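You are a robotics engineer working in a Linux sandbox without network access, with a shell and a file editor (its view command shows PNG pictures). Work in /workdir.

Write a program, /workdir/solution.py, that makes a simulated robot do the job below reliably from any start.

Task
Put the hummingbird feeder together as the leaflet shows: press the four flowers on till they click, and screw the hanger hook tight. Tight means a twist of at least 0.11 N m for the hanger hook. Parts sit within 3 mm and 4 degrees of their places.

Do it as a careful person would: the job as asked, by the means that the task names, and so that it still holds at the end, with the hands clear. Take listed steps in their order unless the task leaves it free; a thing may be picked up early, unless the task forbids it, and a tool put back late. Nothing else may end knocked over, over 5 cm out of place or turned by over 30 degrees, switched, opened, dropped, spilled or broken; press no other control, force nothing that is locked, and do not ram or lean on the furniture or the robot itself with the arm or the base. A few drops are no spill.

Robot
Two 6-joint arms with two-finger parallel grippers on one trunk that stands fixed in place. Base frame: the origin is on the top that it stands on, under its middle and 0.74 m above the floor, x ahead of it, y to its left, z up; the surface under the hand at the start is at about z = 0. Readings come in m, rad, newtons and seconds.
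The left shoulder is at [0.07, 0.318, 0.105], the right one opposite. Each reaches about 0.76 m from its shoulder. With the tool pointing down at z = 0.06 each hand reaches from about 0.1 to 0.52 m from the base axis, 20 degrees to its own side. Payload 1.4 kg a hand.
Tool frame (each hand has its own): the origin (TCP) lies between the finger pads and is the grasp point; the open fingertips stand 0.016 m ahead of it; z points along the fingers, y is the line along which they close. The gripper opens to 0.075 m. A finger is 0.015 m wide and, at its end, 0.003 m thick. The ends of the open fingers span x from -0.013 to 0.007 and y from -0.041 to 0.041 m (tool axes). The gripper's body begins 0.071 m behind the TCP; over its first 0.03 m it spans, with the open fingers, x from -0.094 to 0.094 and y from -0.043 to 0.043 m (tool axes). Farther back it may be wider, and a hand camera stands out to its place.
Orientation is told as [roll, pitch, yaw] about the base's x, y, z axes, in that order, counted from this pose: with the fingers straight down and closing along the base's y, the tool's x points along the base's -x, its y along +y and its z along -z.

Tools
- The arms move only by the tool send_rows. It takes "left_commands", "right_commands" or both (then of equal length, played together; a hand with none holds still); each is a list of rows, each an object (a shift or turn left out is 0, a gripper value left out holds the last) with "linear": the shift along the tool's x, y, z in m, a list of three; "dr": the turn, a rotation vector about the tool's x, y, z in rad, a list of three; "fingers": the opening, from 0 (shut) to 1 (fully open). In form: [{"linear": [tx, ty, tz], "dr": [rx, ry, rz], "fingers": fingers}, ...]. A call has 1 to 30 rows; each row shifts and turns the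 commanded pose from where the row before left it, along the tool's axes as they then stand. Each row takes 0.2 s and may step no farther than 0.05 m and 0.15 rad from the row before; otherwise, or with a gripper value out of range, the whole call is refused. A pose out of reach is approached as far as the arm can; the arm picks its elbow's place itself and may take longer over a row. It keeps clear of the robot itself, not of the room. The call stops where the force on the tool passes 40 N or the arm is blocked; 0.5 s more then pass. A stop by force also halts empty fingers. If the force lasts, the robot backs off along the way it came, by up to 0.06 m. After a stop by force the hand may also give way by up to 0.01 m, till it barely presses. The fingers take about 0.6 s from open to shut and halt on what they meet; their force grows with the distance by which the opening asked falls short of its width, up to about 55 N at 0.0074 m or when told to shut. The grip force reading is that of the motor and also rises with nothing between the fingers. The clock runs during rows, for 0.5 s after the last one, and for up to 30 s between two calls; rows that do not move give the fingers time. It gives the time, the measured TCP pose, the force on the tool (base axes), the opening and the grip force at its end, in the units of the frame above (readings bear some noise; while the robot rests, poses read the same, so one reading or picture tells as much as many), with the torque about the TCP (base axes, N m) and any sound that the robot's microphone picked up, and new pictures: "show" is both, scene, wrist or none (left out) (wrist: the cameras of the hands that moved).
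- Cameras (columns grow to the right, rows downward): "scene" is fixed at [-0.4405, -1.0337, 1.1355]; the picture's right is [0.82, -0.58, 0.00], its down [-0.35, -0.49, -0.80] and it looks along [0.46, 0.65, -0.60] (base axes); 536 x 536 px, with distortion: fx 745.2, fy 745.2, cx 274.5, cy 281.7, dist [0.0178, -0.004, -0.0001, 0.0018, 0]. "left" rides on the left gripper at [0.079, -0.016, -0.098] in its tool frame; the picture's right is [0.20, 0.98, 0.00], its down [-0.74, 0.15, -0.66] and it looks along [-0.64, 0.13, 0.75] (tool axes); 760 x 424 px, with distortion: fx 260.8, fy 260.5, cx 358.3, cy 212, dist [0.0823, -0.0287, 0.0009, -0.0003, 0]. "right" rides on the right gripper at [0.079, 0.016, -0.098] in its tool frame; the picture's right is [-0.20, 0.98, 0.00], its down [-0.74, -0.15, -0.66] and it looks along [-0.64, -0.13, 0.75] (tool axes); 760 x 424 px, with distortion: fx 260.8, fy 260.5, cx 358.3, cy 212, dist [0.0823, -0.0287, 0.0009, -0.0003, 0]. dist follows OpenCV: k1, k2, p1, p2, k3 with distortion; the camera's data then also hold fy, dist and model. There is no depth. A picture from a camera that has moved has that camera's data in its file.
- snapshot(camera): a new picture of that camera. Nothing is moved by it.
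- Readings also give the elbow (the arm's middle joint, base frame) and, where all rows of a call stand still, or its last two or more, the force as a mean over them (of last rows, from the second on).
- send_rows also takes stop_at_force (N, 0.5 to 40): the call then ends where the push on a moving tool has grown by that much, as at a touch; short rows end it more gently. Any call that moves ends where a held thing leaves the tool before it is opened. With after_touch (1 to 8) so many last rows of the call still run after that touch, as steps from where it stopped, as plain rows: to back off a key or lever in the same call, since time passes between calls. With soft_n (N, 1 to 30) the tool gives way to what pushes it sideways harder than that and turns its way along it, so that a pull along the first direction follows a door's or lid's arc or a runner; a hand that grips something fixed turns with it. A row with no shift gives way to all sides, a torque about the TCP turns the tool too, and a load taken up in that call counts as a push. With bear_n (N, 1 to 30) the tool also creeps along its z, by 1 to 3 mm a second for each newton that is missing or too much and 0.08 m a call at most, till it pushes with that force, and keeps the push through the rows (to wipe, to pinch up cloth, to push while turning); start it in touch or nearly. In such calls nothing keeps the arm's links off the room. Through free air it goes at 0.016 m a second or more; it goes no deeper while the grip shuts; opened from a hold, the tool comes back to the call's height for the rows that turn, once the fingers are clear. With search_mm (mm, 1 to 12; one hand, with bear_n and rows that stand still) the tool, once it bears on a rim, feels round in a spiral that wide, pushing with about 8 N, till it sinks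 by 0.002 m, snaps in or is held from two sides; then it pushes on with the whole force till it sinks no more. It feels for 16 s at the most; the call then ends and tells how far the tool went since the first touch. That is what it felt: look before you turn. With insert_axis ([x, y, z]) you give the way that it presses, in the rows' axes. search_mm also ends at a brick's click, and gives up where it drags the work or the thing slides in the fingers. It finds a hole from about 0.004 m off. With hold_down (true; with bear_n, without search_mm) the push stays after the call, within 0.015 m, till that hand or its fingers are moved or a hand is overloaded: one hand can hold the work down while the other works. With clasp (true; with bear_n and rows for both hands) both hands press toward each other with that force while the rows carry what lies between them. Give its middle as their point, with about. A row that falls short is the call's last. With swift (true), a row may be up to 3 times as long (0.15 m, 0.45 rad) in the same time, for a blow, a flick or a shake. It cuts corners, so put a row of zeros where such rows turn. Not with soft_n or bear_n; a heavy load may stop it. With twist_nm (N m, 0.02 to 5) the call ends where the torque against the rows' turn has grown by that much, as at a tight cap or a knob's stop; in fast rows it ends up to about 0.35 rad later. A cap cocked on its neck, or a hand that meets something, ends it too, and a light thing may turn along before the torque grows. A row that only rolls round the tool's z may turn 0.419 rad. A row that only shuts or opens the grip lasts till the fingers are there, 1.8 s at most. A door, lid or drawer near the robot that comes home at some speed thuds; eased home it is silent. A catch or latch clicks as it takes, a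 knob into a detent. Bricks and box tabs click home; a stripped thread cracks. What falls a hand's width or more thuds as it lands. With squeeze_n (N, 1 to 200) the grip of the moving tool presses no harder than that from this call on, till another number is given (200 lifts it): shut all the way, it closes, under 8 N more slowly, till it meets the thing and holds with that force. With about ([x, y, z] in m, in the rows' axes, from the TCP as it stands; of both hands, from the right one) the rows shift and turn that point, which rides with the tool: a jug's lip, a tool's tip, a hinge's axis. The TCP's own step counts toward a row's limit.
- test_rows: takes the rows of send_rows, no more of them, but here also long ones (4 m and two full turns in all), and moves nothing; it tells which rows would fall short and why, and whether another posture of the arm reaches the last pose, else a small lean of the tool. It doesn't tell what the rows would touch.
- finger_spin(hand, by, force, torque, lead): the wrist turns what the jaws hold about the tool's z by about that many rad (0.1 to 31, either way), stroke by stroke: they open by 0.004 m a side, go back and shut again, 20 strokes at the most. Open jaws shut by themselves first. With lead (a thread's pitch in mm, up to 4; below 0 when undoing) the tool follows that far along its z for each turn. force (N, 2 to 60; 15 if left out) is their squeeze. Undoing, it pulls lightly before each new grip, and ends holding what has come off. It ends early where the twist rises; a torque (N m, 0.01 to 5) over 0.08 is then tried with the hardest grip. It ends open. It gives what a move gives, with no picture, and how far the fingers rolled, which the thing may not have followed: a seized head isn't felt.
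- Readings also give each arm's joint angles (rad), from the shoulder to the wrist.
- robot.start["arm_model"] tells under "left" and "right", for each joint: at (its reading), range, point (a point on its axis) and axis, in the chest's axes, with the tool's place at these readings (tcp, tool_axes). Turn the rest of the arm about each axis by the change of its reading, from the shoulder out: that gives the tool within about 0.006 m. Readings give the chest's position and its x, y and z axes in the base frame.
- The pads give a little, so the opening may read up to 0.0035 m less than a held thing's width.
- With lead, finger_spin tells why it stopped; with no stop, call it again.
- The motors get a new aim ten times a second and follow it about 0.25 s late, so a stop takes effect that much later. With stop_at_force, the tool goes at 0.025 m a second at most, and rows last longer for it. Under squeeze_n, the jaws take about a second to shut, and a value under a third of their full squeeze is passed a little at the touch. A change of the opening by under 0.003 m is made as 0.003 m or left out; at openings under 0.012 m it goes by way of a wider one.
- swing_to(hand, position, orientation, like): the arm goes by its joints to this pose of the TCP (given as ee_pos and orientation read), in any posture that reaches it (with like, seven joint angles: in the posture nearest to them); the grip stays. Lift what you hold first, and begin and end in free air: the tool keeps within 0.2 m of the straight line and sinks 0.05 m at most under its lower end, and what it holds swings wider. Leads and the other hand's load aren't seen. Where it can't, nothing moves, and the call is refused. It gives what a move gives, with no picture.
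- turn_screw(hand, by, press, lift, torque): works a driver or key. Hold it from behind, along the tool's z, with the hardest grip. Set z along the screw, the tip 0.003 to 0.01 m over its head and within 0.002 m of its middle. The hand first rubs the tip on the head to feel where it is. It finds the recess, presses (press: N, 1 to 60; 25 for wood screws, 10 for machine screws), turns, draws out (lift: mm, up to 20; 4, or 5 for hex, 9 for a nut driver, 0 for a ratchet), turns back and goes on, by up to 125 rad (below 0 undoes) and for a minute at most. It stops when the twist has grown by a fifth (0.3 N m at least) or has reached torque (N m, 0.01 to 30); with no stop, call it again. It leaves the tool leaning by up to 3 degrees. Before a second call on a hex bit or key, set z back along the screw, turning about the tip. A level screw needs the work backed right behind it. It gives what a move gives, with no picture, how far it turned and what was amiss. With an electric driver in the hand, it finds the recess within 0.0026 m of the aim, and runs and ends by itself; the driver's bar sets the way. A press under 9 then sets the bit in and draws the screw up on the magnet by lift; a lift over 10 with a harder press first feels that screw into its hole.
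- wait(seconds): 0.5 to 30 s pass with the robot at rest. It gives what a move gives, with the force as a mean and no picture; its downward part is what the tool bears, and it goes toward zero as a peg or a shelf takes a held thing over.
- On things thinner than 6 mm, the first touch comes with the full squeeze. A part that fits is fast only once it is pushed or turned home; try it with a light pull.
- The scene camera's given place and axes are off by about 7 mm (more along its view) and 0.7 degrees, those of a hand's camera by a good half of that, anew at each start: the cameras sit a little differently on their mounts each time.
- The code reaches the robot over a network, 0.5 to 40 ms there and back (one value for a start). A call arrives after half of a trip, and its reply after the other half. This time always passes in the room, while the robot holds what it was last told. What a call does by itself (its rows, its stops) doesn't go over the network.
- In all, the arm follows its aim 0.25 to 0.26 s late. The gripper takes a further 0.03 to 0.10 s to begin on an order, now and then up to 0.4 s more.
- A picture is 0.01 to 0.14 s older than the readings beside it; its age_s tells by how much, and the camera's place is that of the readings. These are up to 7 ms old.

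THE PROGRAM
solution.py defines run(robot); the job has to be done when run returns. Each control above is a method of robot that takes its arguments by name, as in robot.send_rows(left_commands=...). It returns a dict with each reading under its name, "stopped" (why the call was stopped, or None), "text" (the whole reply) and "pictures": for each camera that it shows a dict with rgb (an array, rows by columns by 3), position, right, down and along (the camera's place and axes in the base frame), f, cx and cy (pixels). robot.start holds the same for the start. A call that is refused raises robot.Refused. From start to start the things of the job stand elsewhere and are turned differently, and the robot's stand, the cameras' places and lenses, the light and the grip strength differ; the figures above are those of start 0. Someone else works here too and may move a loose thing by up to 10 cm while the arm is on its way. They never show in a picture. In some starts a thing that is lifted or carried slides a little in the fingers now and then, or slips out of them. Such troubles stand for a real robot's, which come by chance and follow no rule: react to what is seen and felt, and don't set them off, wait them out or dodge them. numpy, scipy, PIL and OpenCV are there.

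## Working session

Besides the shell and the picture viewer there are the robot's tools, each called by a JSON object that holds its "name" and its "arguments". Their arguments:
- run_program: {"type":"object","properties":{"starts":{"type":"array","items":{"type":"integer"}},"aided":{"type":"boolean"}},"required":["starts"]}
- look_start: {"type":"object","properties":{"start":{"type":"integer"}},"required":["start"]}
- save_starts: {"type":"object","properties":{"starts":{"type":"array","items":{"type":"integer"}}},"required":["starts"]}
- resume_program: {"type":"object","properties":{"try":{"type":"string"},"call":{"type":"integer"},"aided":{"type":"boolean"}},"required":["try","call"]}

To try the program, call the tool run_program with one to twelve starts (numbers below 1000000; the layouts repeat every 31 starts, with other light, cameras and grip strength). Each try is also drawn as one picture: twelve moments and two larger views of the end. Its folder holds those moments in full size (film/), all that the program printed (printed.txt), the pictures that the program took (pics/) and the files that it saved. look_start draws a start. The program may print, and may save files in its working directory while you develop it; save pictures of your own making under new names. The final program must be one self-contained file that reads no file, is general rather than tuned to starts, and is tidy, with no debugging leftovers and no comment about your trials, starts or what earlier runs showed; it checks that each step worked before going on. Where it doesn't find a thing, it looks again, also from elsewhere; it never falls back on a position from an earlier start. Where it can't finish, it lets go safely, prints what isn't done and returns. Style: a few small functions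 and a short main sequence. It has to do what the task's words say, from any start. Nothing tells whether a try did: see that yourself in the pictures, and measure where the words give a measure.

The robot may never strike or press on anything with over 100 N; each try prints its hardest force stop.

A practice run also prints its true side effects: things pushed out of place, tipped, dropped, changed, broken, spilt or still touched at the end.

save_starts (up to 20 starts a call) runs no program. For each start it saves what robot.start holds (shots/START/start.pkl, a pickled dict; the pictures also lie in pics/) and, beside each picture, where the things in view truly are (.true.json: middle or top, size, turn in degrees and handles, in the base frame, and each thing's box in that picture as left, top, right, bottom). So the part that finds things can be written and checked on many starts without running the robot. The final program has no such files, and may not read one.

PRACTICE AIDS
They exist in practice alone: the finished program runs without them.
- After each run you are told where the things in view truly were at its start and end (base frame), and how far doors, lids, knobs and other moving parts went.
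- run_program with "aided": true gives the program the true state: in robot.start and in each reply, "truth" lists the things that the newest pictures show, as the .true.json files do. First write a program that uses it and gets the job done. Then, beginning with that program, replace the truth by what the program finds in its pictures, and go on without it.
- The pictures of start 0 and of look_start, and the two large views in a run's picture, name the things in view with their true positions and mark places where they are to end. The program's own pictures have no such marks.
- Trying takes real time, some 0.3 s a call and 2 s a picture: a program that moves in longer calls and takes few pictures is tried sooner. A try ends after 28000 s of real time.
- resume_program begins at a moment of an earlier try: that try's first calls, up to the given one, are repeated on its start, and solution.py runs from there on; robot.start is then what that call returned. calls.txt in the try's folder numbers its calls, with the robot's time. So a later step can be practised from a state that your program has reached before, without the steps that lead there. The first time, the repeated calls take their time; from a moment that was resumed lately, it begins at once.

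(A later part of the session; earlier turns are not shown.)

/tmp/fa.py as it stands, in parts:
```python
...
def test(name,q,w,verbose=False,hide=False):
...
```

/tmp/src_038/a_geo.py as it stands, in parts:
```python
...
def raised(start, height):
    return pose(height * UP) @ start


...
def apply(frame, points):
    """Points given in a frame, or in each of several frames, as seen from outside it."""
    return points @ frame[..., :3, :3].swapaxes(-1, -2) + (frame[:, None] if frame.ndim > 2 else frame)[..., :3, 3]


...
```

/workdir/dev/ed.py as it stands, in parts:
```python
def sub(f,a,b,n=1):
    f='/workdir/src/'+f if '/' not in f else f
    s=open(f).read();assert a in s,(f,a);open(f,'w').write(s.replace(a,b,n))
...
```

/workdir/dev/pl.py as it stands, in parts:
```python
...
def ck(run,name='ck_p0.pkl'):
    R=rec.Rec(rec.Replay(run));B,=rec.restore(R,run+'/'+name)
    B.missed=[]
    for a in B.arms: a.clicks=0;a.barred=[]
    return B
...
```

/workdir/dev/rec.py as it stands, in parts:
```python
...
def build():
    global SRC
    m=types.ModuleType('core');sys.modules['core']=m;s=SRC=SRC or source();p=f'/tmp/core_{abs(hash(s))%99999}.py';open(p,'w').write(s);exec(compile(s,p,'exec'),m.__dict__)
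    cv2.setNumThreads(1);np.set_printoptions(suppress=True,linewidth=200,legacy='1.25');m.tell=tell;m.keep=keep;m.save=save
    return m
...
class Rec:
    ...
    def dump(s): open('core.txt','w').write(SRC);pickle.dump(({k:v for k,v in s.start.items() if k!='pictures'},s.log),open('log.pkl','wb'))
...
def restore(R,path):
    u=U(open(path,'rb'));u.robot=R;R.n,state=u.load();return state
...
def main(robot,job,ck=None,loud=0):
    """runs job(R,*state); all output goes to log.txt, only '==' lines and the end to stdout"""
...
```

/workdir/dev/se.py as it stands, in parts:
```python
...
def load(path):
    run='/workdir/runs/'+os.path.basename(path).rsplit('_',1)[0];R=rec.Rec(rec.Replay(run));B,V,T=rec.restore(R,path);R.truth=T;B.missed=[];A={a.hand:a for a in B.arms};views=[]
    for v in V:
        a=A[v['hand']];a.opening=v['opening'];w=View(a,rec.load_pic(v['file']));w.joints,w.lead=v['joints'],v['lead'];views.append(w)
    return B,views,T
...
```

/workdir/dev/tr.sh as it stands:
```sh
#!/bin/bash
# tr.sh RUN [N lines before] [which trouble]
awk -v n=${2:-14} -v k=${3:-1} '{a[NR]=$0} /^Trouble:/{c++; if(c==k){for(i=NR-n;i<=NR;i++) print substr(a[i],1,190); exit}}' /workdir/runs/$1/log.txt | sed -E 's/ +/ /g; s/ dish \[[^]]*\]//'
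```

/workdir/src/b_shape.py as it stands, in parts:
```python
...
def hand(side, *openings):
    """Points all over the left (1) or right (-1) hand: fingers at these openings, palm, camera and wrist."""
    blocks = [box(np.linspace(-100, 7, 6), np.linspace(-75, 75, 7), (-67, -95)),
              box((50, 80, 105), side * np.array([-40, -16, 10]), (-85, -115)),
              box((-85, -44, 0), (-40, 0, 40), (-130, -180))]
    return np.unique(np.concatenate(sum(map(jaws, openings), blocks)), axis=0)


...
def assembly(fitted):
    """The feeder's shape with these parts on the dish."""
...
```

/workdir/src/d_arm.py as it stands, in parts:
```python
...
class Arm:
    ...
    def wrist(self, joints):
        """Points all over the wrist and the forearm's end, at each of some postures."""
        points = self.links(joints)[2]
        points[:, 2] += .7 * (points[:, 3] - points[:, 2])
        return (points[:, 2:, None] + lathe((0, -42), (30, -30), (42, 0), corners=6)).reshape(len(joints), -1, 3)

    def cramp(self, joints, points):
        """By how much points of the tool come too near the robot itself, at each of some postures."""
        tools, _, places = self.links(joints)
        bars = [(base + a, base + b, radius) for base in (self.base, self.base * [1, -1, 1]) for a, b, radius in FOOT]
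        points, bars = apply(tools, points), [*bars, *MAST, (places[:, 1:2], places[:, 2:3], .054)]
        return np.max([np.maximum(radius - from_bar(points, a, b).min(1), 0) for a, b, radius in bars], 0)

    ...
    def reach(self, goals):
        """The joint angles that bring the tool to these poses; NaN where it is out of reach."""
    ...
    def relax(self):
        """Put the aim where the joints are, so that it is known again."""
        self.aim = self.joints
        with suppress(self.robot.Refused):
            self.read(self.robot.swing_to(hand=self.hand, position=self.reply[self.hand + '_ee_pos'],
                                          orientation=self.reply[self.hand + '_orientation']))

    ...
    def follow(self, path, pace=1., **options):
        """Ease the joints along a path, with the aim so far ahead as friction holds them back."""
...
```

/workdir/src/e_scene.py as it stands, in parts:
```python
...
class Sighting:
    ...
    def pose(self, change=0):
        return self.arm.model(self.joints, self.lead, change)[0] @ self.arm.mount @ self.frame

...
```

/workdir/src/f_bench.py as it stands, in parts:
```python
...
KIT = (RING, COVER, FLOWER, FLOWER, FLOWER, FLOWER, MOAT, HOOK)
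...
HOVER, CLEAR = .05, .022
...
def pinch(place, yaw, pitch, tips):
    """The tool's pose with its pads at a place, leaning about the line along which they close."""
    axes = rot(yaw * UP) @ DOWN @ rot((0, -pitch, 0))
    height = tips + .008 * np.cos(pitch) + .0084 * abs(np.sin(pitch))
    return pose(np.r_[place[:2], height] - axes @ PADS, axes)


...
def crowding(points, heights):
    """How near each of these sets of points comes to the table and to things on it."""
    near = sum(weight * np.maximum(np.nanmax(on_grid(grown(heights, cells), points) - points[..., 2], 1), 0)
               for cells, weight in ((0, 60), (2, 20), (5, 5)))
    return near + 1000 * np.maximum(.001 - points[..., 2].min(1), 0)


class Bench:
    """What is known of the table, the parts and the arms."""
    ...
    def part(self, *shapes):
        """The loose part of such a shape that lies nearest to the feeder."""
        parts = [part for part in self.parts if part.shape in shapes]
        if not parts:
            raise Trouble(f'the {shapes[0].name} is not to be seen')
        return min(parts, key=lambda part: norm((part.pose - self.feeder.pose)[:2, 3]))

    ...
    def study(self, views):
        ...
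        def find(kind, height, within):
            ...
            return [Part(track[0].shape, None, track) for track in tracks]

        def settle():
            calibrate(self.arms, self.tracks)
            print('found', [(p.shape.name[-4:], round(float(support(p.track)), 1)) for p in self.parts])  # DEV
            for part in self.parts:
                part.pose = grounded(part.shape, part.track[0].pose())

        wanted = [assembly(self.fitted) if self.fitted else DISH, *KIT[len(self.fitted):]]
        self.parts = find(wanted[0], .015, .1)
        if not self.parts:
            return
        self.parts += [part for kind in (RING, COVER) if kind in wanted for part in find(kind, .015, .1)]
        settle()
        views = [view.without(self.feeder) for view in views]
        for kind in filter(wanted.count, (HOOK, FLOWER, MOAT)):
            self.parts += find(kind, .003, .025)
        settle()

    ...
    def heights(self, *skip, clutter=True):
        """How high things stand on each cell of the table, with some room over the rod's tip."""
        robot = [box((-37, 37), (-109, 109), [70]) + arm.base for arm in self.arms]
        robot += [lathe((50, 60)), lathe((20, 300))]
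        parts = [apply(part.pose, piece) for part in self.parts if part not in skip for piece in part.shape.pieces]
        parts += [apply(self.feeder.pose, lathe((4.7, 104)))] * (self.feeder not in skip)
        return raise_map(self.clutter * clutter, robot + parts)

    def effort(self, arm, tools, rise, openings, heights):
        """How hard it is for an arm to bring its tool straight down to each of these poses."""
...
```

{"name": "run_program", "arguments": {"starts": [171,174,177,180,185,181,166,173,172,167,178,157], "aided": true}}

```text
start 171: the program ran to its end; ended at 895 s after 630 calls; force stops 0; side effects: none; picture: runs/039_start171/film.png
truly, at the start (base frame, m): nectar dish middle [0.42, 0.151, 0.048], turned 77.0 degrees; perch ring middle [0.342, 0.399, 0.006], turned 144.0 degrees; feeder cover middle [0.17, -0.069, 0.015], turned -24.0 degrees; ant moat middle [0.537, 0.314, 0.013], turned 138.0 degrees; feeder flower middle [0.236, 0.079, 0.008], turned 167.0 degrees; feeder flower middle [0.304, -0.021, 0.008], turned -147.0 degrees; feeder flower middle [0.21, 0.231, 0.008], turned -39.0 degrees; feeder flower middle [0.039, 0.103, 0.008], turned 61.0 degrees; hook block middle [0.643, 0.368, 0.01], turned -135.0 degrees; feeder leaflet middle [0.643, 0.051, 0.133], turned -137.0 degrees; blue pot middle [0.691, 0.599, 0.037], turned -135.0 degrees; purple pot middle [0.752, 0.537, 0.037], turned -135.0 degrees
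truly, at the end (base frame, m): nectar dish middle [0.343, 0.179, 0.048], turned 56.0 degrees; perch ring middle [0.343, 0.179, 0.024], turned 57.0 degrees; feeder cover middle [0.343, 0.18, 0.05], turned 8.0 degrees; ant moat middle [0.343, 0.179, 0.077], turned 85.0 degrees; feeder flower middle [0.381, 0.151, 0.054], turned -174.0 degrees; feeder flower middle [0.305, 0.209, 0.054], turned -130.0 degrees; feeder flower middle [0.314, 0.142, 0.054], turned -166.0 degrees; feeder flower middle [0.372, 0.218, 0.054], turned 117.0 degrees; hanger hook middle [0.343, 0.179, 0.149], turned -86.0 degrees
truly, parts that move: side window handle turns from 0 (shut) to 90 (open) degrees: 0 at the start, 0 to 0 on the way, 0 at the end
p0@75 p1@137 p2@187 p3@227 p4@273 p5@314 p6@355 p7@394 p8@493 | The feeder is put together.

start 174: the program ran to its end; ended at 997 s after 658 calls; force stops 0; side effects: none; picture: runs/039_start174/film.png
truly, at the start (base frame, m): nectar dish middle [0.194, 0.149, 0.048], turned 85.0 degrees; perch ring middle [0.379, 0.41, 0.006], turned -89.0 degrees; feeder cover middle [0.454, -0.119, 0.015], turned 73.0 degrees; ant moat middle [0.159, 0.388, 0.013], turned 134.0 degrees; feeder flower middle [0.348, 0.022, 0.008], turned -154.0 degrees; feeder flower middle [0.281, -0.059, 0.008], turned 85.0 degrees; feeder flower middle [0.404, 0.193, 0.008], turned -87.0 degrees; hanger hook middle [0.385, 0.37, 0.014], turned 111.0 degrees; feeder leaflet middle [0.614, 0.225, 0.133], turned -89.0 degrees; hook block middle [0.395, 0.565, 0.01], turned -90.0 degrees
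truly, at the end (base frame, m): nectar dish middle [0.179, 0.158, 0.048], turned 71.0 degrees; perch ring middle [0.18, 0.157, 0.024], turned 140.0 degrees; feeder cover middle [0.179, 0.158, 0.049], turned 118.0 degrees; ant moat middle [0.179, 0.158, 0.077], turned -16.0 degrees; feeder flower middle [0.225, 0.144, 0.054], turned -122.0 degrees; feeder flower middle [0.194, 0.204, 0.054], turned 37.0 degrees; feeder flower middle [0.133, 0.173, 0.054], turned 7.0 degrees; feeder flower middle [0.164, 0.113, 0.054], turned 160.0 degrees; hanger hook middle [0.179, 0.158, 0.149], turned 78.0 degrees; hook block middle [0.395, 0.565, 0.01], turned -90.0 degrees; feeder leaflet middle [0.614, 0.225, 0.133], turned -89.0 degrees
p0@75 p1@142 p2@185 p3@235 p4@275 p5@315 p6@365 p7@406 p8@527 | The feeder is put together.

start 177: the program ran to its end; ended at 1070 s after 722 calls; force stops 0; side effects: none; picture: runs/039_start177/film.png
truly, at the start (base frame, m): nectar dish middle [0.365, 0.145, 0.048], turned 175.0 degrees; perch ring middle [0.224, 0.385, 0.006], turned 87.0 degrees; feeder cover middle [0.408, -0.159, 0.015], turned -41.0 degrees; ant moat middle [0.415, 0.394, 0.013], turned -25.0 degrees; feeder flower middle [0.264, -0.137, 0.008], turned -132.0 degrees; feeder flower middle [0.216, 0.123, 0.008], turned -69.0 degrees; feeder flower middle [0.132, 0.112, 0.008], turned 96.0 degrees; feeder flower middle [0.297, -0.004, 0.008], turned 39.0 degrees; hanger hook middle [0.524, 0.512, 0.009], turned 97.0 degrees; feeder leaflet middle [0.597, 0.211, 0.133], turned -93.0 degrees; hook block middle [0.435, 0.532, 0.01], turned -79.0 degrees; yellow plant label middle [0.441, 0.7, 0.03], turned -90.0 degrees; purple pot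 middle [0.352, 0.712, 0.037], turned -90.0 degrees
truly, at the end (base frame, m): nectar dish middle [0.305, 0.219, 0.048], turned 140.0 degrees; perch ring middle [0.306, 0.219, 0.024], turned -50.0 degrees; feeder cover middle [0.306, 0.219, 0.05], turned 9.0 degrees; ant moat middle [0.305, 0.219, 0.077], turned -149.0 degrees; feeder flower middle [0.267, 0.247, 0.054], turned -103.0 degrees; feeder flower middle [0.344, 0.191, 0.054], turned -150.0 degrees; feeder flower middle [0.278, 0.18, 0.054], turned 25.0 degrees; feeder flower middle [0.334, 0.258, 0.054], turned 73.0 degrees; hanger hook middle [0.305, 0.219, 0.149], turned -134.0 degrees; hook block middle [0.435, 0.532, 0.01], turned -79.0 degrees; feeder leaflet middle [0.597, 0.211, 0.133], turned -93.0 degrees; blue pot middle [0.265, 0.712, 0.037], turned -90.0 degrees
p0@73 p1@144 p2@217 p3@258 p4@298 p5@337 p6@383 p7@421 p8@560 | The feeder is put together.

start 180: the program ran to its end; ended at 953 s after 647 calls; force stops 0; side effects: none; picture: runs/039_start180/film.png
truly, at the start (base frame, m): nectar dish middle [0.363, 0.215, 0.048], turned -81.0 degrees; perch ring middle [0.227, 0.45, 0.006], turned 1.0 degrees; feeder cover middle [0.468, 0.005, 0.015], turned -76.0 degrees; ant moat middle [0.56, 0.614, 0.013], turned -74.0 degrees; feeder flower middle [0.136, 0.09, 0.008], turned 0.0 degrees; feeder flower middle [0.205, 0.232, 0.008], turned 95.0 degrees; feeder flower middle [0.307, -0.05, 0.008], turned 140.0 degrees; feeder flower middle [0.132, -0.024, 0.008], turned 14.0 degrees; hanger hook middle [0.219, 0.606, 0.011], turned 90.0 degrees; feeder leaflet middle [0.584, 0.33, 0.133], turned -91.0 degrees; hook block middle [0.395, 0.615, 0.01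], turned -90.0 degrees
truly, at the end (base frame, m): nectar dish middle [0.342, 0.233, 0.048], turned -120.0 degrees; perch ring middle [0.342, 0.234, 0.024], turned -71.0 degrees; feeder cover middle [0.342, 0.233, 0.05], turned -82.0 degrees; ant moat middle [0.343, 0.233, 0.077], turned -164.0 degrees; feeder flower middle [0.381, 0.205, 0.054], turned 43.0 degrees; feeder flower middle [0.304, 0.262, 0.054], turned 52.0 degrees; feeder flower middle [0.313, 0.195, 0.054], turned 97.0 degrees; feeder flower middle [0.371, 0.272, 0.054], turned 130.0 degrees; hanger hook middle [0.342, 0.233, 0.149], turned -70.0 degrees; feeder leaflet middle [0.584, 0.33, 0.133], turned -91.0 degrees; hook block middle [0.395, 0.615, 0.01], turned -90.0 degrees
p0@77 p1@116 p2@161 p3@199 p4@237 p5@278 p6@317 p7@388 p8@518 | The feeder is put together.

start 185: the program ran to its end; ended at 993 s after 668 calls; force stops 0; side effects: none; picture: runs/039_start185/film.png
truly, at the start (base frame, m): nectar dish middle [0.343, 0.205, 0.048], turned -108.0 degrees; perch ring middle [0.307, 0.438, 0.006], turned -85.0 degrees; feeder cover middle [0.464, -0.05, 0.015], turned -47.0 degrees; ant moat middle [0.531, 0.594, 0.013], turned -49.0 degrees; feeder flower middle [0.196, 0.193, 0.008], turned -145.0 degrees; feeder flower middle [0.49, 0.269, 0.008], turned 21.0 degrees; feeder flower middle [0.057, 0.074, 0.008], turned 5.0 degrees; feeder flower middle [0.071, -0.091, 0.008], turned -56.0 degrees; hanger hook middle [0.428, 0.686, 0.011], turned -73.0 degrees; blue pot middle [0.265, 0.812, 0.037], turned -90.0 degrees; hook block middle [0.395, 0.615, 0.01], turned -90.0 degrees; pink pot middle [0.265, 0.9, 0.037], turned -90.0 degrees; yellow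 plant label middle [0.441, 0.8, 0.03], turned -90.0 degrees; yellow pot middle [0.352, 0.9, 0.037], turned -90.0 degrees; pink plant label middle [0.439, 0.84, 0.03], turned -90.0 degrees; label stand middle [0.44, 0.86, 0.011], turned -90.0 degrees
truly, at the end (base frame, m): nectar dish middle [0.223, 0.074, 0.048], turned -164.0 degrees; perch ring middle [0.224, 0.074, 0.024], turned 162.0 degrees; feeder cover middle [0.223, 0.074, 0.05], turned -77.0 degrees; ant moat middle [0.223, 0.074, 0.077], turned -135.0 degrees; feeder flower middle [0.197, 0.034, 0.054], turned 161.0 degrees; feeder flower middle [0.249, 0.115, 0.054], turned -115.0 degrees; feeder flower middle [0.183, 0.1, 0.054], turned 125.0 degrees; feeder flower middle [0.264, 0.049, 0.054], turned -95.0 degrees; hanger hook middle [0.223, 0.074, 0.149], turned 71.0 degrees; hook block middle [0.395, 0.615, 0.01], turned -90.0 degrees; feeder leaflet middle [0.621, 0.295, 0.133], turned -90.0 degrees
p0@73 p1@147 p2@189 p3@232 p4@277 p5@319 p6@406 p7@445 p8@536 | The feeder is put together.

start 181: the program ran to its end; ended at 877 s after 581 calls; force stops 0; side effects: none; picture: runs/039_start181/film.png
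truly, at the start (base frame, m): nectar dish middle [0.309, 0.216, 0.048], turned -90.0 degrees; perch ring middle [0.226, 0.443, 0.006], turned 94.0 degrees; feeder cover middle [0.343, 0.035, 0.015], turned -82.0 degrees; ant moat middle [0.17, 0.597, 0.013], turned 7.0 degrees; feeder flower middle [0.171, 0.132, 0.008], turned 94.0 degrees; feeder flower middle [0.304, -0.154, 0.008], turned -116.0 degrees; feeder flower middle [0.16, 0.033, 0.008], turned 120.0 degrees; feeder flower middle [0.443, -0.088, 0.008], turned -133.0 degrees; hanger hook middle [0.298, 0.523, 0.011], turned 46.0 degrees; feeder leaflet middle [0.621, 0.305, 0.133], turned -91.0 degrees; hook block middle [0.395, 0.615, 0.01], turned -90.0 degrees
truly, at the end (base frame, m): nectar dish middle [0.296, 0.221, 0.048], turned -112.0 degrees; perch ring middle [0.298, 0.222, 0.024], turned -8.0 degrees; feeder cover middle [0.296, 0.221, 0.05], turned -60.0 degrees; ant moat middle [0.296, 0.221, 0.077], turned -93.0 degrees; feeder flower middle [0.343, 0.209, 0.054], turned 128.0 degrees; feeder flower middle [0.308, 0.268, 0.054], turned -160.0 degrees; feeder flower middle [0.284, 0.175, 0.054], turned 81.0 degrees; feeder flower middle [0.25, 0.233, 0.054], turned -14.0 degrees; hanger hook middle [0.296, 0.221, 0.149], turned -62.0 degrees; hook block middle [0.395, 0.615, 0.01], turned -90.0 degrees; feeder leaflet middle [0.621, 0.305, 0.133], turned -91.0 degrees
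p0@70 p1@105 p2@146 p3@186 p4@227 p5@298 p6@338 p7@378 p8@452 | The feeder is put together.

start 166: the program ran to its end; ended at 1086 s after 697 calls; force stops 0; side effects: none; picture: runs/039_start166/film.png
truly, at the start (base frame, m): nectar dish middle [0.324, 0.236, 0.048], turned -87.0 degrees; perch ring middle [0.326, 0.499, 0.006], turned -91.0 degrees; feeder cover middle [0.325, 0.022, 0.015], turned -78.0 degrees; ant moat middle [0.421, 0.697, 0.013], turned 74.0 degrees; feeder flower middle [0.127, 0.048, 0.008], turned 158.0 degrees; feeder flower middle [0.204, 0.356, 0.008], turned -96.0 degrees; feeder flower middle [0.145, 0.191, 0.008], turned 48.0 degrees; feeder flower middle [0.348, -0.106, 0.008], turned -52.0 degrees; hanger hook middle [0.33, 0.71, 0.009], turned 154.0 degrees; feeder leaflet middle [0.592, 0.3, 0.133], turned -87.0 degrees; hook block middle [0.348, 0.655, 0.01], turned -83.0 degrees
truly, at the end (base frame, m): nectar dish middle [0.3, 0.255, 0.048], turned -122.0 degrees; perch ring middle [0.3, 0.255, 0.024], turned 173.0 degrees; feeder cover middle [0.3, 0.256, 0.05], turned -81.0 degrees; ant moat middle [0.3, 0.256, 0.077], turned -13.0 degrees; feeder flower middle [0.328, 0.294, 0.054], turned -79.0 degrees; feeder flower middle [0.339, 0.227, 0.054], turned 168.0 degrees; feeder flower middle [0.272, 0.217, 0.054], turned -62.0 degrees; feeder flower middle [0.261, 0.284, 0.054], turned -31.0 degrees; hanger hook middle [0.3, 0.255, 0.149], turned -82.0 degrees; feeder leaflet middle [0.592, 0.3, 0.133], turned -87.0 degrees; hook block middle [0.348, 0.655, 0.01], turned -83.0 degrees
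truly, parts that move: side window handle turns from 0 (shut) to 90 (open) degrees: 0 at the start, 0 to 0 on the way, 0 at the end
p0@135 p1@172 p2@212 p3@250 p4@315 p5@355 p6@395 p7@442 p8@563 | The feeder is put together.

start 173: the program ran to its end; ended at 934 s after 622 calls; force stops 0; side effects: none; picture: runs/039_start173/film.png
truly, at the start (base frame, m): nectar dish middle [0.354, -0.218, 0.048], turned -112.0 degrees; perch ring middle [0.332, 0.046, 0.006], turned -92.0 degrees; feeder cover middle [0.427, -0.427, 0.015], turned 177.0 degrees; ant moat middle [0.101, 0.088, 0.013], turned 142.0 degrees; feeder flower middle [0.093, -0.053, 0.008], turned 40.0 degrees; feeder flower middle [0.468, -0.086, 0.008], turned 172.0 degrees; feeder flower middle [0.237, -0.39, 0.008], turned -45.0 degrees; feeder flower middle [0.307, -0.357, 0.008], turned -128.0 degrees; hanger hook middle [0.364, 0.249, 0.011], turned 140.0 degrees; yellow plant label middle [0.441, 0.4, 0.03], turned -90.0 degrees; purple pot middle [0.352, 0.412, 0.037], turned -90.0 degrees; hook block middle [0.296, 0.236, 0.01], turned -75.0 degrees; pink plant label middle [0.439, 0.44, 0.03], turned -90.0 degrees; blue pot middle [0.265, 0.412, 0.037], turned -90.0 degrees; label stand middle [0.44, 0.46, 0.011], turned -90.0 degrees; purple plant label middle [0.439, 0.48, 0.03], turned -90.0 degrees
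truly, at the end (base frame, m): nectar dish middle [0.323, -0.171, 0.048], turned 175.0 degrees; perch ring middle [0.324, -0.171, 0.024], turned 165.0 degrees; feeder cover middle [0.323, -0.171, 0.05], turned 121.0 degrees; ant moat middle [0.324, -0.171, 0.077], turned 81.0 degrees; feeder flower middle [0.311, -0.217, 0.054], turned -87.0 degrees; feeder flower middle [0.335, -0.124, 0.054], turned 87.0 degrees; feeder flower middle [0.277, -0.159, 0.054], turned -38.0 degrees; feeder flower middle [0.37, -0.182, 0.054], turned -80.0 degrees; hanger hook middle [0.323, -0.171, 0.149], turned -141.0 degrees; blue pot middle [0.265, 0.412, 0.037], turned -90.0 degrees; purple pot middle [0.352, 0.412, 0.037], turned -90.0 degrees; pink pot middle [0.265, 0.5, 0.037], turned -90.0 degrees; hook block middle [0.296, 0.236, 0.01], turned -75.0 degrees; yellow pot middle [0.352, 0.5, 0.037], turned -90.0 degrees; yellow plant label middle [0.441, 0.4, 0.03], turned -90.0 degrees; pink plant label middle [0.439, 0.44, 0.03], turned -90.0 degrees
p0@72 p1@109 p2@152 p3@191 p4@230 p5@270 p6@336 p7@375 p8@510 | The feeder is put together.

start 172: the program ran to its end; ended at 883 s after 746 calls; force stops 0; side effects: none; picture: runs/039_start172/film.png
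truly, at the start (base frame, m): nectar dish middle [0.38, -0.289, 0.048], turned 32.0 degrees; perch ring middle [0.34, -0.058, 0.006], turned -93.0 degrees; feeder cover middle [0.191, -0.664, 0.015], turned -152.0 degrees; ant moat middle [0.28, 0.172, 0.013], turned -107.0 degrees; feeder flower middle [0.242, -0.238, 0.008], turned 143.0 degrees; feeder flower middle [0.135, -0.261, 0.008], turned 60.0 degrees; feeder flower middle [0.227, -0.488, 0.008], turned -66.0 degrees; feeder flower middle [0.227, -0.388, 0.008], turned 174.0 degrees; hanger hook middle [0.211, -0.12, 0.009], turned -109.0 degrees; yellow plant label middle [0.441, 0.3, 0.03], turned -90.0 degrees; purple pot middle [0.352, 0.312, 0.037], turned -90.0 degrees; pink plant label middle [0.439, 0.34, 0.03], turned -90.0 degrees; purple plant label middle [0.439, 0.38, 0.03], turned -90.0 degrees; label stand middle [0.44, 0.36, 0.011], turned -90.0 degrees; yellow pot middle [0.352, 0.4, 0.037], turned -90.0 degrees; blue plant label middle [0.439, 0.42, 0.03], turned -90.0 degrees
truly, at the end (base frame, m): nectar dish middle [0.38, -0.289, 0.048], turned 32.0 degrees; perch ring middle [0.38, -0.29, 0.024], turned -154.0 degrees; feeder cover middle [0.381, -0.289, 0.05], turned -71.0 degrees; ant moat middle [0.28, 0.172, 0.013], turned -107.0 degrees; feeder flower middle [0.36, -0.332, 0.054], turned 58.0 degrees; feeder flower middle [0.135, -0.261, 0.008], turned 60.0 degrees; feeder flower middle [0.227, -0.488, 0.008], turned -66.0 degrees; feeder flower middle [0.424, -0.311, 0.054], turned -107.0 degrees; hanger hook middle [0.211, -0.12, 0.009], turned -109.0 degrees; blue pot middle [0.265, 0.312, 0.037], turned -90.0 degrees; pink pot middle [0.265, 0.4, 0.037], turned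 -90.0 degrees; purple pot middle [0.352, 0.312, 0.037], turned -90.0 degrees; yellow pot middle [0.352, 0.4, 0.037], turned -90.0 degrees; pink plant label middle [0.439, 0.34, 0.03], turned -90.0 degrees; purple plant label middle [0.439, 0.38, 0.03], turned -90.0 degrees; yellow plant label middle [0.441, 0.3, 0.03], turned -90.0 degrees
p0@79 p1@116 p2@159 p3@198 p4@236 <the feeder flower is out of reach.> trouble@289 p4@366 <the feeder flower is out of reach.> trouble@407 p4@480 <the feeder flower is out of reach.> trouble@521 p4@592 <the feeder flower is out of reach.> trouble@633 p4@705 <the feeder flower is out of reach.> trouble@746 | Not done: fitting the feeder flower, fitting the feeder flower, fitting the ant moat, fitting the hanger hook, screwing the hook tight

start 167: the program ran to its end; ended at 1094 s after 772 calls; force stops 0; side effects: none; picture: runs/039_start167/film.png
truly, at the start (base frame, m): nectar dish middle [0.299, 0.154, 0.048], turned -147.0 degrees; perch ring middle [0.37, 0.377, 0.006], turned -136.0 degrees; feeder cover middle [0.14, -0.117, 0.015], turned -110.0 degrees; ant moat middle [0.594, 0.426, 0.013], turned 94.0 degrees; feeder flower middle [0.166, 0.247, 0.008], turned 76.0 degrees; feeder flower middle [0.265, -0.002, 0.008], turned 88.0 degrees; feeder flower middle [0.207, 0.055, 0.008], turned 28.0 degrees; feeder flower middle [0.011, 0.101, 0.008], turned 30.0 degrees; hanger hook middle [0.723, 0.411, 0.012], turned -30.0 degrees; hook block middle [0.659, 0.368, 0.01], turned -129.0 degrees; feeder leaflet middle [0.621, 0.044, 0.133], turned -139.0 degrees; blue pot middle [0.691, 0.599, 0.037], turned -135.0 degrees; purple pot middle [0.752, 0.537, 0.037], turned -135.0 degrees
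truly, at the end (base frame, m): nectar dish middle [0.302, 0.152, 0.048], turned -147.0 degrees; perch ring middle [0.301, 0.152, 0.024], turned -170.0 degrees; feeder cover middle [0.303, 0.152, 0.05], turned -77.0 degrees; ant moat middle [0.302, 0.152, 0.077], turned 45.0 degrees; feeder flower middle [0.328, 0.193, 0.054], turned 133.0 degrees; feeder flower middle [0.277, 0.111, 0.054], turned 41.0 degrees; feeder flower middle [0.262, 0.177, 0.054], turned -48.0 degrees; feeder flower middle [0.343, 0.126, 0.054], turned 93.0 degrees; hanger hook middle [0.355, 0.363, 0.009], turned -108.0 degrees; side window handle middle [0.414, -0.405, 0.537], turned to 0.0 degrees (shut 0.0, open 90.0)
truly, parts that move: side window handle turns from 0 (shut) to 90 (open) degrees: 0 at the start, 0 to 0 on the way, 0 at the end; side window casement turns from 0 (shut) to 80 (open) degrees: 0 at the start, 0 to 0 on the way, 0 at the end
p0@121 p1@160 p2@203 p3@247 p4@287 p5@329 p6@381 p7@419 <the left arm was stopped: stopped in row 5 (left hand): the h> trouble@477 <list index out of range.> trouble@551 <list index out of range.> trouble@624 <list index out of range.> trouble@703 <list index out of range.> trouble@772 | Not done: fitting the hanger hook, screwing the hook tight

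start 178: the program ran to its end; ended at 959 s after 600 calls; force stops 0; side effects: none; picture: runs/039_start178/film.png
truly, at the start (base frame, m): nectar dish middle [0.379, 0.207, 0.048], turned -97.0 degrees; perch ring middle [0.379, 0.422, 0.006], turned -1.0 degrees; feeder cover middle [0.396, 0.018, 0.015], turned 101.0 degrees; ant moat middle [0.208, 0.353, 0.013], turned 117.0 degrees; feeder flower middle [0.272, -0.041, 0.008], turned -176.0 degrees; feeder flower middle [0.204, -0.066, 0.008], turned 112.0 degrees; feeder flower middle [0.231, 0.133, 0.008], turned 147.0 degrees; feeder flower middle [0.095, 0.04, 0.008], turned -66.0 degrees; hanger hook middle [0.564, 0.593, 0.009], turned -29.0 degrees; feeder leaflet middle [0.624, 0.298, 0.133], turned -89.0 degrees; hook block middle [0.513, 0.595, 0.01], turned -54.0 degrees
truly, at the end (base frame, m): nectar dish middle [0.379, 0.203, 0.048], turned -109.0 degrees; perch ring middle [0.379, 0.203, 0.024], turned -42.0 degrees; feeder cover middle [0.378, 0.203, 0.05], turned 110.0 degrees; ant moat middle [0.38, 0.203, 0.077], turned 137.0 degrees; feeder flower middle [0.422, 0.182, 0.054], turned -132.0 degrees; feeder flower middle [0.358, 0.16, 0.054], turned 79.0 degrees; feeder flower middle [0.335, 0.223, 0.054], turned 165.0 degrees; feeder flower middle [0.399, 0.246, 0.054], turned 70.0 degrees; hanger hook middle [0.379, 0.203, 0.149], turned 69.0 degrees; feeder leaflet middle [0.624, 0.298, 0.133], turned -89.0 degrees
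truly, parts that move: side window handle turns from 0 (shut) to 90 (open) degrees: 0 at the start, 0 to 0 on the way, 0 at the end
p0@120 p1@156 p2@206 p3@244 p4@285 p5@324 p6@362 p7@403 p8@503 | The feeder is put together.

start 157: the program ran to its end; ended at 1104 s after 753 calls; force stops 0; side effects: none; picture: runs/039_start157/film.png
truly, at the start (base frame, m): nectar dish middle [0.168, 0.067, 0.048], turned -114.0 degrees; perch ring middle [0.303, 0.4, 0.006], turned -87.0 degrees; feeder cover middle [0.475, -0.063, 0.015], turned 7.0 degrees; ant moat middle [0.367, 0.64, 0.013], turned 11.0 degrees; feeder flower middle [0.398, -0.181, 0.008], turned -32.0 degrees; feeder flower middle [0.145, 0.227, 0.008], turned 84.0 degrees; feeder flower middle [0.3, -0.037, 0.008], turned 26.0 degrees; feeder flower middle [0.192, -0.124, 0.008], turned -75.0 degrees; hanger hook middle [0.282, 0.329, 0.014], turned -167.0 degrees; feeder leaflet middle [0.581, 0.257, 0.133], turned -93.0 degrees; hook block middle [0.395, 0.565, 0.01], turned -90.0 degrees
truly, at the end (base frame, m): nectar dish middle [0.251, -0.235, 0.048], turned 145.0 degrees; perch ring middle [0.25, -0.235, 0.024], turned 119.0 degrees; feeder cover middle [0.25, -0.235, 0.05], turned -70.0 degrees; ant moat middle [0.25, -0.235, 0.077], turned 113.0 degrees; feeder flower middle [0.293, -0.256, 0.054], turned -78.0 degrees; feeder flower middle [0.207, -0.214, 0.054], turned 5.0 degrees; feeder flower middle [0.229, -0.278, 0.054], turned -141.0 degrees; feeder flower middle [0.271, -0.192, 0.054], turned -95.0 degrees; hanger hook middle [0.251, -0.235, 0.149], turned 108.0 degrees; hook block middle [0.395, 0.565, 0.01], turned -90.0 degrees; feeder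 leaflet middle [0.581, 0.257, 0.133], turned -93.0 degrees
p0@80 p1@189 p2@228 p3@277 p4@319 p5@357 p6@429 p7@501 p8@593 | The feeder is put together.
```

```bash
cd /workdir; dev/tr.sh 039_start167 42 1; grep -n -A14 "Traceback" runs/039_start167/log.txt | head -24 | cut -c1-200; grep -n -A14 "^Trouble" runs/039_start167/log.txt | head -16 | cut -c1-250
```

```text
 [394 562s] shut e[ 1.1 1.7 -0.4] 0.4d f[3 1 6] w50.7 | true z 0 tilt 0
 held 0.82 [ 0.3 1.1 0.5 45.1 0.8 77.5]
 vantage [-0.04 -0.06 0. ] [-0.78 -0.77 -0.77]
 held 0.84 [-0.7 0.2 -0.1 19.8 -0.5 34.7]
 spot feeder 0.75 0.75 [-2.1 0.2 1.2]
 held 0.91 [ -0.1 0. 0. -7.8 -0.4 -14.3]
 spot feeder 0.76 0.76 [ 0.9 0. -0.5]
 [408 581s] down 38 e[-0.7 -1. 0.5] 0.3d f[-2 -1 3] w50.7 | true z 103 tilt 0 off [ 1 -2] t0
 [409 582s] down 30 e[-0.1 -0.9 0.3] 0.2d f[ 0 -1 3] w50.7 | true z 94 tilt 0 off [ 2 -2] t0
 [410 583s] down 21 e[-0.8 0.4 0.5] 0.4d f[-1 -2 3] w50.7 | true z 85 tilt 1 off [1 0] t0
 [411 584s] down 13 e[-1. 0.6 0.8] 0.6d f[-1 -1 3] w50.7 | true z 77 tilt 1 off [1 0] t0
 [412 586s] down 4 e[-0.9 0.4 0.1] 1.0d f[-2 -1 4] w50.7 | true z 67 tilt 1 off [1 0] t0
 [413 587s] down -4 e[-0.5 0.5 4.3] 0.5d f[ 1 -2 9] w50.7 | true z 64 tilt 1 off [0 0] t0
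 spot feeder 0.62 0.62 [ 1.4 -0.7 0.2]
 placed ant moat 0.76 [-0.4 0.8 -1.5] tilt [ 0.3 -1.8]
 spot feeder 0.65 0.65 [-0.3 0.2 -0.6]
 [419 593s] done e[0. 0. 0.] 0.0d f[-2 -2 -4] w74.9 | true z 64 tilt 0 off [0 0] t0
== checkpoint p7 call 419 t 593 cpu 86 real 1021
 awkward 0.0
 take hanger hook left cost 24.66 pitch 50 [-0.16 1.04 0.89 0.3 1.65 0.11] 0.055
 vantage [-0.04 -0. 0. ] [-0.89 -0.85 -0.84]
 spot hanger hook 0.72 0.72 [ 4.9 0.8 -3.6]
 [433 612s] down 24 e[ -6. -1.4 -19.6] 2.1d f[1 0 1] w55.0 
 [434 613s] down 12 e[2.8 1.1 0.8] 0.3d f[-16 -2 0] w55.0 
 [435 615s] down 0 e[ 0.3 1.2 -4.7] 0.6d f[12 2 4] w55.0 
 [436 616s] shut e[ 3. 2.8 -4.4] 0.6d f[14 2 3] w3.1 | true z -7 tilt 89
 held 0.67 [ -2. -1.3 -0. 1869.3 4.7 -2319. ]
 held 0.68 [ 3. 0.4 0.5 -3.4 47.6 -3.9]
 [448 633s] down 21 e[-3.5 -0.7 -2.5] 0.9d f[-1 -1 3] w3.1 | true z 20 tilt 84
 [449 635s] down 9 e[-0.7 0.7 -2.6] 0.8d f[-1 1 3] w3.1 | true z 8 tilt 84
 [450 637s] down -3 e[-0.5 1.5 -1.2] 0.5d f[-1 2 4] w3.1 | true z -2 tilt 84
 take hanger hook left cost 0.21 pitch 35 [-0.28 -0.17 2.41 0.32 1.26 -0.43] 0.024
 vantage [0. 0. 0.] [-0.96 -0.9 -0.88]
 spot hanger hook 0.41 0.41 [-3.8 9.2 -9. ]
 take hanger hook left cost 0.25 pitch 35 [-0.39 -0.16 2.45 0.34 1.18 -0.58] 0.024
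 vantage [0. 0. 0.] [-0.99 -0.89 -0.82]
 spot hanger hook 0.72 0.72 [ 2.3 0. -1.2]
 [471 656s] down 28 e[2.7 1.1 0.9] 0.4d f[-2 0 2] w23.8 
 [472 657s] down 14 e[0.8 0.7 1.6] 0.9d f[0 0 4] w23.8 
 [473 659s] down 0 e[0.5 0.5 1.4] 0.3d f[0 0 3] w23.8 
 [474 660s] shut e[ 0.7 -0.1 1.4] 0.3d f[0 0 4] w2.7 | true z -11 tilt 97
[]
Trouble: the left arm was stopped: stopped in row 5 (left hand): the held thing left the tool; the commanded pose is now the measured one.
240:Traceback (most recent call last):
241-  File "/tmp/core_52279.py", line 1668, in attempt
242-    step(bench)
243-    ~~~~^^^^^^^
244-  File "/tmp/core_52279.py", line 1656, in assemble
245-    bench.survey()
246-    ~~~~~~~~~~~~^^
247-  File "/tmp/core_52279.py", line 1021, in survey
248-    self.study(views)
249-    ~~~~~~~~~~^^^^^^^
250-  File "/tmp/core_52279.py", line 1080, in study
251-    self.parts = find(wanted[0], .015, .1)
252-                 ~~~~^^^^^^^^^^^^^^^^^^^^^
253-  File "/tmp/core_52279.py", line 1069, in find
254-    tracks = sorted((track for track in tracks if support(track) > .2), key=worth, reverse=True)[:count]
--
263:Traceback (most recent call last):
264-  File "/tmp/core_52279.py", line 1668, in attempt
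265-    step(bench)
266-    ~~~~^^^^^^^
267-  File "/tmp/core_52279.py", line 1656, in assemble
268-    bench.survey()
269-    ~~~~~~~~~~~~^^
270-  File "/tmp/core_52279.py", line 1021, in survey
237:Trouble: the left arm was stopped: stopped in row 5 (left hand): the held thing left the tool; the commanded pose is now the measured one.
238-== checkpoint trouble call 477 t 663 cpu 95 real 1112
239-    feeder [2.4]
240-Traceback (most recent call last):
241-  File "/tmp/core_52279.py", line 1668, in attempt
242-    step(bench)
243-    ~~~~^^^^^^^
244-  File "/tmp/core_52279.py", line 1656, in assemble
245-    bench.survey()
246-    ~~~~~~~~~~~~^^
247-  File "/tmp/core_52279.py", line 1021, in survey
248-    self.study(views)
249-    ~~~~~~~~~~^^^^^^^
250-  File "/tmp/core_52279.py", line 1080, in study
251-    self.parts = find(wanted[0], .015, .1)
--
```

```bash
cd /workdir; dev/tr.sh 039_start172 100 1 | grep -v barred | cut -c1-100 | head -56
```

```text
 spot feeder 0.74 0.74 [ 0.5 0.9 -1.4]
 held 0.91 [ 0.2 0.1 -0.3 -4.9 -0.6 -29.6]
 spot feeder 0.72 0.72 [ 0.5 -0.8 -0.7]
 [225 316s] down 13 e[-0.2 1.2 -0.1] 0.4d f[0 2 3] w28.3 | true z 59 tilt 0 off [0 0] t0
 [226 317s] down 5 e[-0.5 -0.4 -1.3] 0.5d f[2 1 3] w28.3 | true z 49 tilt 0 off [ 0 -1] t0
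 [227 319s] down -4 e[-0.2 -0.3 4.5] 0.3d f[3 1 9] w28.3 | true z 47 tilt 0 off [ 0 -1] t0
 [228 320s] press 10 e[ 0.4 0.4 -1.4] 0.3d f[ 2 -1 12] w28.3 | true z 47 tilt 0 off [ 0 -1] t0
 [229 322s] press 16 e[-0.5 0.2 -3.1] 0.4d f[ 1 1 16] w28.3 | true z 46 tilt 0 off [0 0] t0 heard: s
 spot feeder 0.74 0.74 [0.9 0.3 1.3]
 placed feeder flower 0.94 [-0.1 0. 0.6] tilt [-1.1 0.5]
 spot feeder 0.75 0.75 [ 0.1 -0. -0.2]
 [236 329s] done e[0. 0. 0.] 0.0d f[ 3 -1 -2] w74.9 | true z 46 tilt 0 off [ 0 -1] t0
== checkpoint p4 call 236 t 329 cpu 40 real 601
 awkward 0.0
 take feeder flower right cost 9.28 pitch 0 [ 0.25 -0.65 2.66 1.07 1.55 0.47] 0.05
 take feeder flower right cost 11.72 pitch -20 [ 0.08 -0.21 2.55 1.08 1.44 0.27] 0.05
 vantage [0.04 0.06 0. ] [-0.87 -0.8 -0.49]
 spot feeder flower 0.97 0.97 [-1.7 1.4 0.6]
["right hand out of reach, approached as far as the arm can: row 5 (row 5: the arm would meet the ro
 take feeder flower right cost 12.88 pitch 10 [ 0.5 -0.87 2.7 1.1 1.63 0.44] 0.05
 take feeder flower right cost 23.98 pitch -10 [ 0.03 -0.48 2.64 1.09 1.46 0.49] 0.05
 take feeder flower right cost 25.67 pitch 20 [ 0.76 -1.08 2.73 1.17 1.78 0.68] 0.05
 take feeder flower right cost 32.02 pitch -20 [-0.23 -0.33 2.62 1.1 1.37 0.47] 0.05
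 take feeder flower right cost 32.14 pitch 20 [ 0.68 -1.13 2.74 1.15 1.68 0.35] 0.05
 take feeder flower right cost 32.57 pitch 0 [ 0.46 -0.62 2.65 1.05 1.55 0.15] 0.05
 take feeder flower right cost 35.92 pitch -20 [ 0.4 -0.16 2.51 1.08 1.51 0.08] 0.05
 take feeder flower right cost 35.93 pitch -10 [ 1.22 -0.52 2.66 1.1 1.65 -0.66] 0.05
 take feeder flower right cost 38.77 pitch 0 [ 0.94 -0.68 2.68 1.1 1.55 -0.68] 0.05
 take feeder flower right cost 39.71 pitch 20 [ 0.82 -1.01 2.72 1.2 1.85 1.01] 0.05
 take feeder flower right cost 40.93 pitch 30 [ 1.16 -1.31 2.76 1.28 1.94 0.77] 0.05
 take feeder flower right cost 41.19 pitch 0 [ 1.21 -0.97 2.74 1.32 1.55 -1.72] 0.05
 take feeder flower right cost 42.65 pitch -20 [ 1.17 -0.25 2.58 1.09 1.69 -0.42] 0.05
 take feeder flower right cost 42.94 pitch 30 [ 1.34 -1.13 2.75 1.33 2.05 1.26] 0.05
 take feeder flower right cost 45.93 pitch 10 [ 0.44 -0.87 2.7 1.15 1.69 0.91] 0.05
 take feeder flower right cost 47.07 pitch 10 [ 0.7 -0.87 2.7 1.15 1.42 -0.92] 0.05
 take feeder flower right cost 49.18 pitch 10 [ 0.57 -0.87 2.7 1.08 1.55 -0.01] 0.05
 take feeder flower right cost 49.93 pitch -20 [ 1.51 -0.38 2.66 1.11 1.75 -0.61] 0.05
 take feeder flower right cost 51.56 pitch 0 [ 0.1 -0.74 2.69 1.13 1.55 0.83] 0.05
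 take feeder flower right cost 51.77 pitch -10 [ 1.76 -0.91 2.76 1.31 1.71 -1.17] 0.05
 take feeder flower right cost 51.88 pitch 20 [ 0.39 -1.09 2.73 1.16 1.34 -0.68] 0.05
 take feeder flower right cost 51.99 pitch 20 [ 0.33 -1.03 2.72 1.19 1.26 -1. ] 0.05
 take feeder flower right cost 52.61 pitch -20 [ 0.71 -0.15 2.51 1.08 1.58 -0.12] 0.05
 take feeder flower right cost 53.40 pitch 0 [ 0.75 -0.63 2.66 1.06 1.55 -0.34] 0.05
 take feeder flower right cost 53.62 pitch 10 [ 0.73 -0.86 2.7 1.31 1.39 -1.95] 0.05
 take feeder flower right cost 54.22 pitch -10 [-0.24 -0.62 2.69 1.14 1.42 0.75] 0.05
 take feeder flower right cost 54.73 pitch 30 [ 0.64 -1.43 2.77 1.23 1.6 0.05] 0.05
 take feeder flower right cost 55.15 pitch 30 [ 0.07 -1.35 2.76 1.26 1.21 -0.7 ] 0.05
 take feeder flower right cost 55.41 pitch -10 [-0.51 -0.82 2.75 1.25 1.4 1. ] 0.05
 take feeder flower right cost 55.46 pitch -20 [-0.79 -0.61 2.75 1.2 1.31 0.7 ] 0.05
 take feeder flower right cost 56.41 pitch 20 [ 0.3 -0.95 2.71 1.23 1.22 -1.31] 0.05
 take feeder flower right cost 56.68 pitch 0 [-0.07 -0.93 2.73 1.28 1.55 1.45] 0.05
 take feeder flower right cost 57.95 pitch 20 [ 0.85 -0.94 2.71 1.24 1.89 1.31] 0.05
 take feeder flower right cost 59.19 pitch -20 [ 1.88 -0.58 2.74 1.19 1.79 -0.76] 0.05
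 take feeder flower right cost 59.41 pitch 20 [ 0.48 -1.13 2.74 1.14 1.44 -0.34] 0.05
 take feeder flower right cost 59.50 pitch 0 [ 1.17 -0.84 2.72 1.21 1.55 -1.24] 0.05
 take feeder flower right cost 59.83 pitch -10 [ 1.49 -0.69 2.71 1.17 1.69 -0.91] 0.05
```

```bash
cd /workdir; python - <<'E'
import sys;sys.path.insert(0,'dev')
from ed import sub
sub('src/f_bench.py','''        wanted = [assembly(self.fitted) if self.fitted else DISH, *KIT[len(self.fitted):]]
        self.parts = find(wanted[0], .015, .1)
''','''        wanted, self.parts = [assembly(self.fitted) if self.fitted else DISH, *KIT[len(self.fitted):]], []
        self.parts += find(wanted[0], .015, .1)
''')
E
cat > /tmp/q.py <<'E'
import sys;sys.path.insert(0,'/workdir/dev')
from pl import *
B=ck('/workdir/runs/039_start172','ck_p4.pkl');part=B.part(FLOWER);print(part.pose[:3,3],[p.pose[:2,3].round(3) for p in B.parts]);H=B.heights(part);print(B.arms[1].limits.round(2).T)
for a in B.arms:
  for pitch in range(-60,70,10):
    T=np.array([pinch(part.pose[:3,3],y,rad(pitch),.004) for y in rad(range(0,360,5))]);J=a.reach(np.array([T,raised(T,HOVER)]));ok=np.isfinite(J).all((0,2))
    if not ok.any(): continue
    T,J=T[ok],J[:,ok];pts=hand(a.side,.028,.05);c=B.effort(a,T,HOVER,[.028,.05],H);k=c.argmin()
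    cr=crowding(np.concatenate([apply(T,pts),a.wrist(J[0])],1),H)[k];cm=[a.cramp(j,pts)[k] for j in J]
    print(a.hand,pitch,ok.sum(),'cost %.1f crowd %.1f'%(c[k],cr),np.round(cm,3),J[0,k].round(2))
E
python /tmp/q.py; grep -h "would meet" runs/039_start172/log.txt | head -3; python - <<'E'
import pickle,collections
st,log=pickle.load(open('/workdir/runs/039_start172/log.pkl','rb'))
print(log[237][2]['text'][:1500])
E
```

```text
[ 0.12069947 -0.26463577  0.        ] [array([ 0.366, -0.295]), array([ 0.255, -0.145]), array([ 0.121, -0.265]), array([ 0.208, -0.492]), array([0.275, 0.163])]
[[-2.58 -1.54  0.03 -1.54  0.03 -2.06]
 [ 3.02  2.06  3.05  1.54  3.11  2.06]]
left -50 1 cost 58.2 crowd 18.9 [0.055 0.053] [ 1.72  1.24  0.62  1.17  2.47 -1.72]
left 30 15 cost 21.1 crowd 5.3 [0.035 0.003] [ 1.38  0.97  0.81  0.9   1.31 -0.54]
left 40 23 cost 4.0 crowd 3.6 [0.002 0.   ] [ 1.31  0.96  0.87  0.88  1.02 -0.9 ]
left 50 26 cost 10.4 crowd 9.9 [0. 0.] [ 1.25  1.02  0.83  0.92  0.78 -1.1 ]
left 60 27 cost 35.7 crowd 35.6 [0. 0.] [ 1.22  0.88  1.2   0.48  0.66 -0.91]
right -60 67 cost 41.8 crowd 37.8 [0.017 0.018] [-0.43  0.54  2.39  1.19  1.25  0.15]
right -50 67 cost 19.7 crowd 15.8 [0.017 0.017] [-0.21  0.38  2.39  1.18  1.32  0.17]
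right -40 62 cost 6.1 crowd 2.0 [0.018 0.015] [-0.12  0.19  2.44  1.14  1.36  0.2 ]
right -30 56 cost 4.6 crowd 1.9 [0.015 0.009] [-0.08 -0.02  2.51  1.11  1.38  0.26]
right -20 53 cost 3.6 crowd 1.5 [0.013 0.012] [-0.03 -0.24  2.57  1.08  1.42  0.34]
right -10 53 cost 4.5 crowd 1.6 [0.015 0.015] [ 0.1  -0.44  2.62  1.07  1.48  0.39]
right 0 55 cost 5.6 crowd 1.1 [0.019 0.018] [ 0.25 -0.65  2.66  1.07  1.55  0.47]
right 10 48 cost 9.6 crowd 0.8 [0.026 0.018] [ 0.46 -0.87  2.7   1.1   1.64  0.49]
right 20 37 cost 21.1 crowd 2.8 [0.038 0.03 ] [ 0.68 -1.12  2.74  1.15  1.71  0.43]
right 30 17 cost 31.7 crowd 4.9 [0.046 0.042] [ 0.15 -1.38  2.76  1.25  1.28 -0.54]
["right hand out of reach, approached as far as the arm can: row 5 (row 5: the arm would meet the robot's body; short by 0.01 m and 0.0 rad)"]
every row is in reach
```

```bash
cd /workdir; cat > solution.py <<'E'
import sys; sys.path.insert(0,'/workdir/dev')
import rec,pickle
C=rec.build();from core import *
rec.LIMIT[0]=3000
def job(R):
    N=Bench(R);B,=rec.restore(R,'/workdir/runs/039_start172/ck_p4.pkl');part=B.part(FLOWER);out=[]
    for a,b in zip(N.arms,B.arms):
        a.errors=b.errors;a.relax();a.follow([np.r_[a.joints[0],REST[1:]]]);a.follow([REST])
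    for a in N.arms:
        for pitch in (range(30,60,10) if a.hand=='left' else range(-50,20,10)):
            T=np.array([pinch(part.pose[:3,3],y,rad(pitch),.004) for y in rad(range(0,360,15))]);J=a.reach(np.array([T,raised(T,HOVER)]));ok=np.isfinite(J).all((0,2))
            T,J=T[ok],J[:,ok];c=B.effort(a,T,HOVER,[.028,.05],B.heights(part))
            for k in np.argsort(c)[:8]:
                res=[]
                for j in J[:,k]:
                    t=a.test(np.linspace(a.aim,j,8)[1:]);res.append(t)
                out.append((a.hand,pitch,c[k],J[:,k],res))
    pickle.dump(out,open('probe.pkl','wb'));print('ok')
def run(robot): rec.main(robot,job)
E
```

```text
(no output)
```

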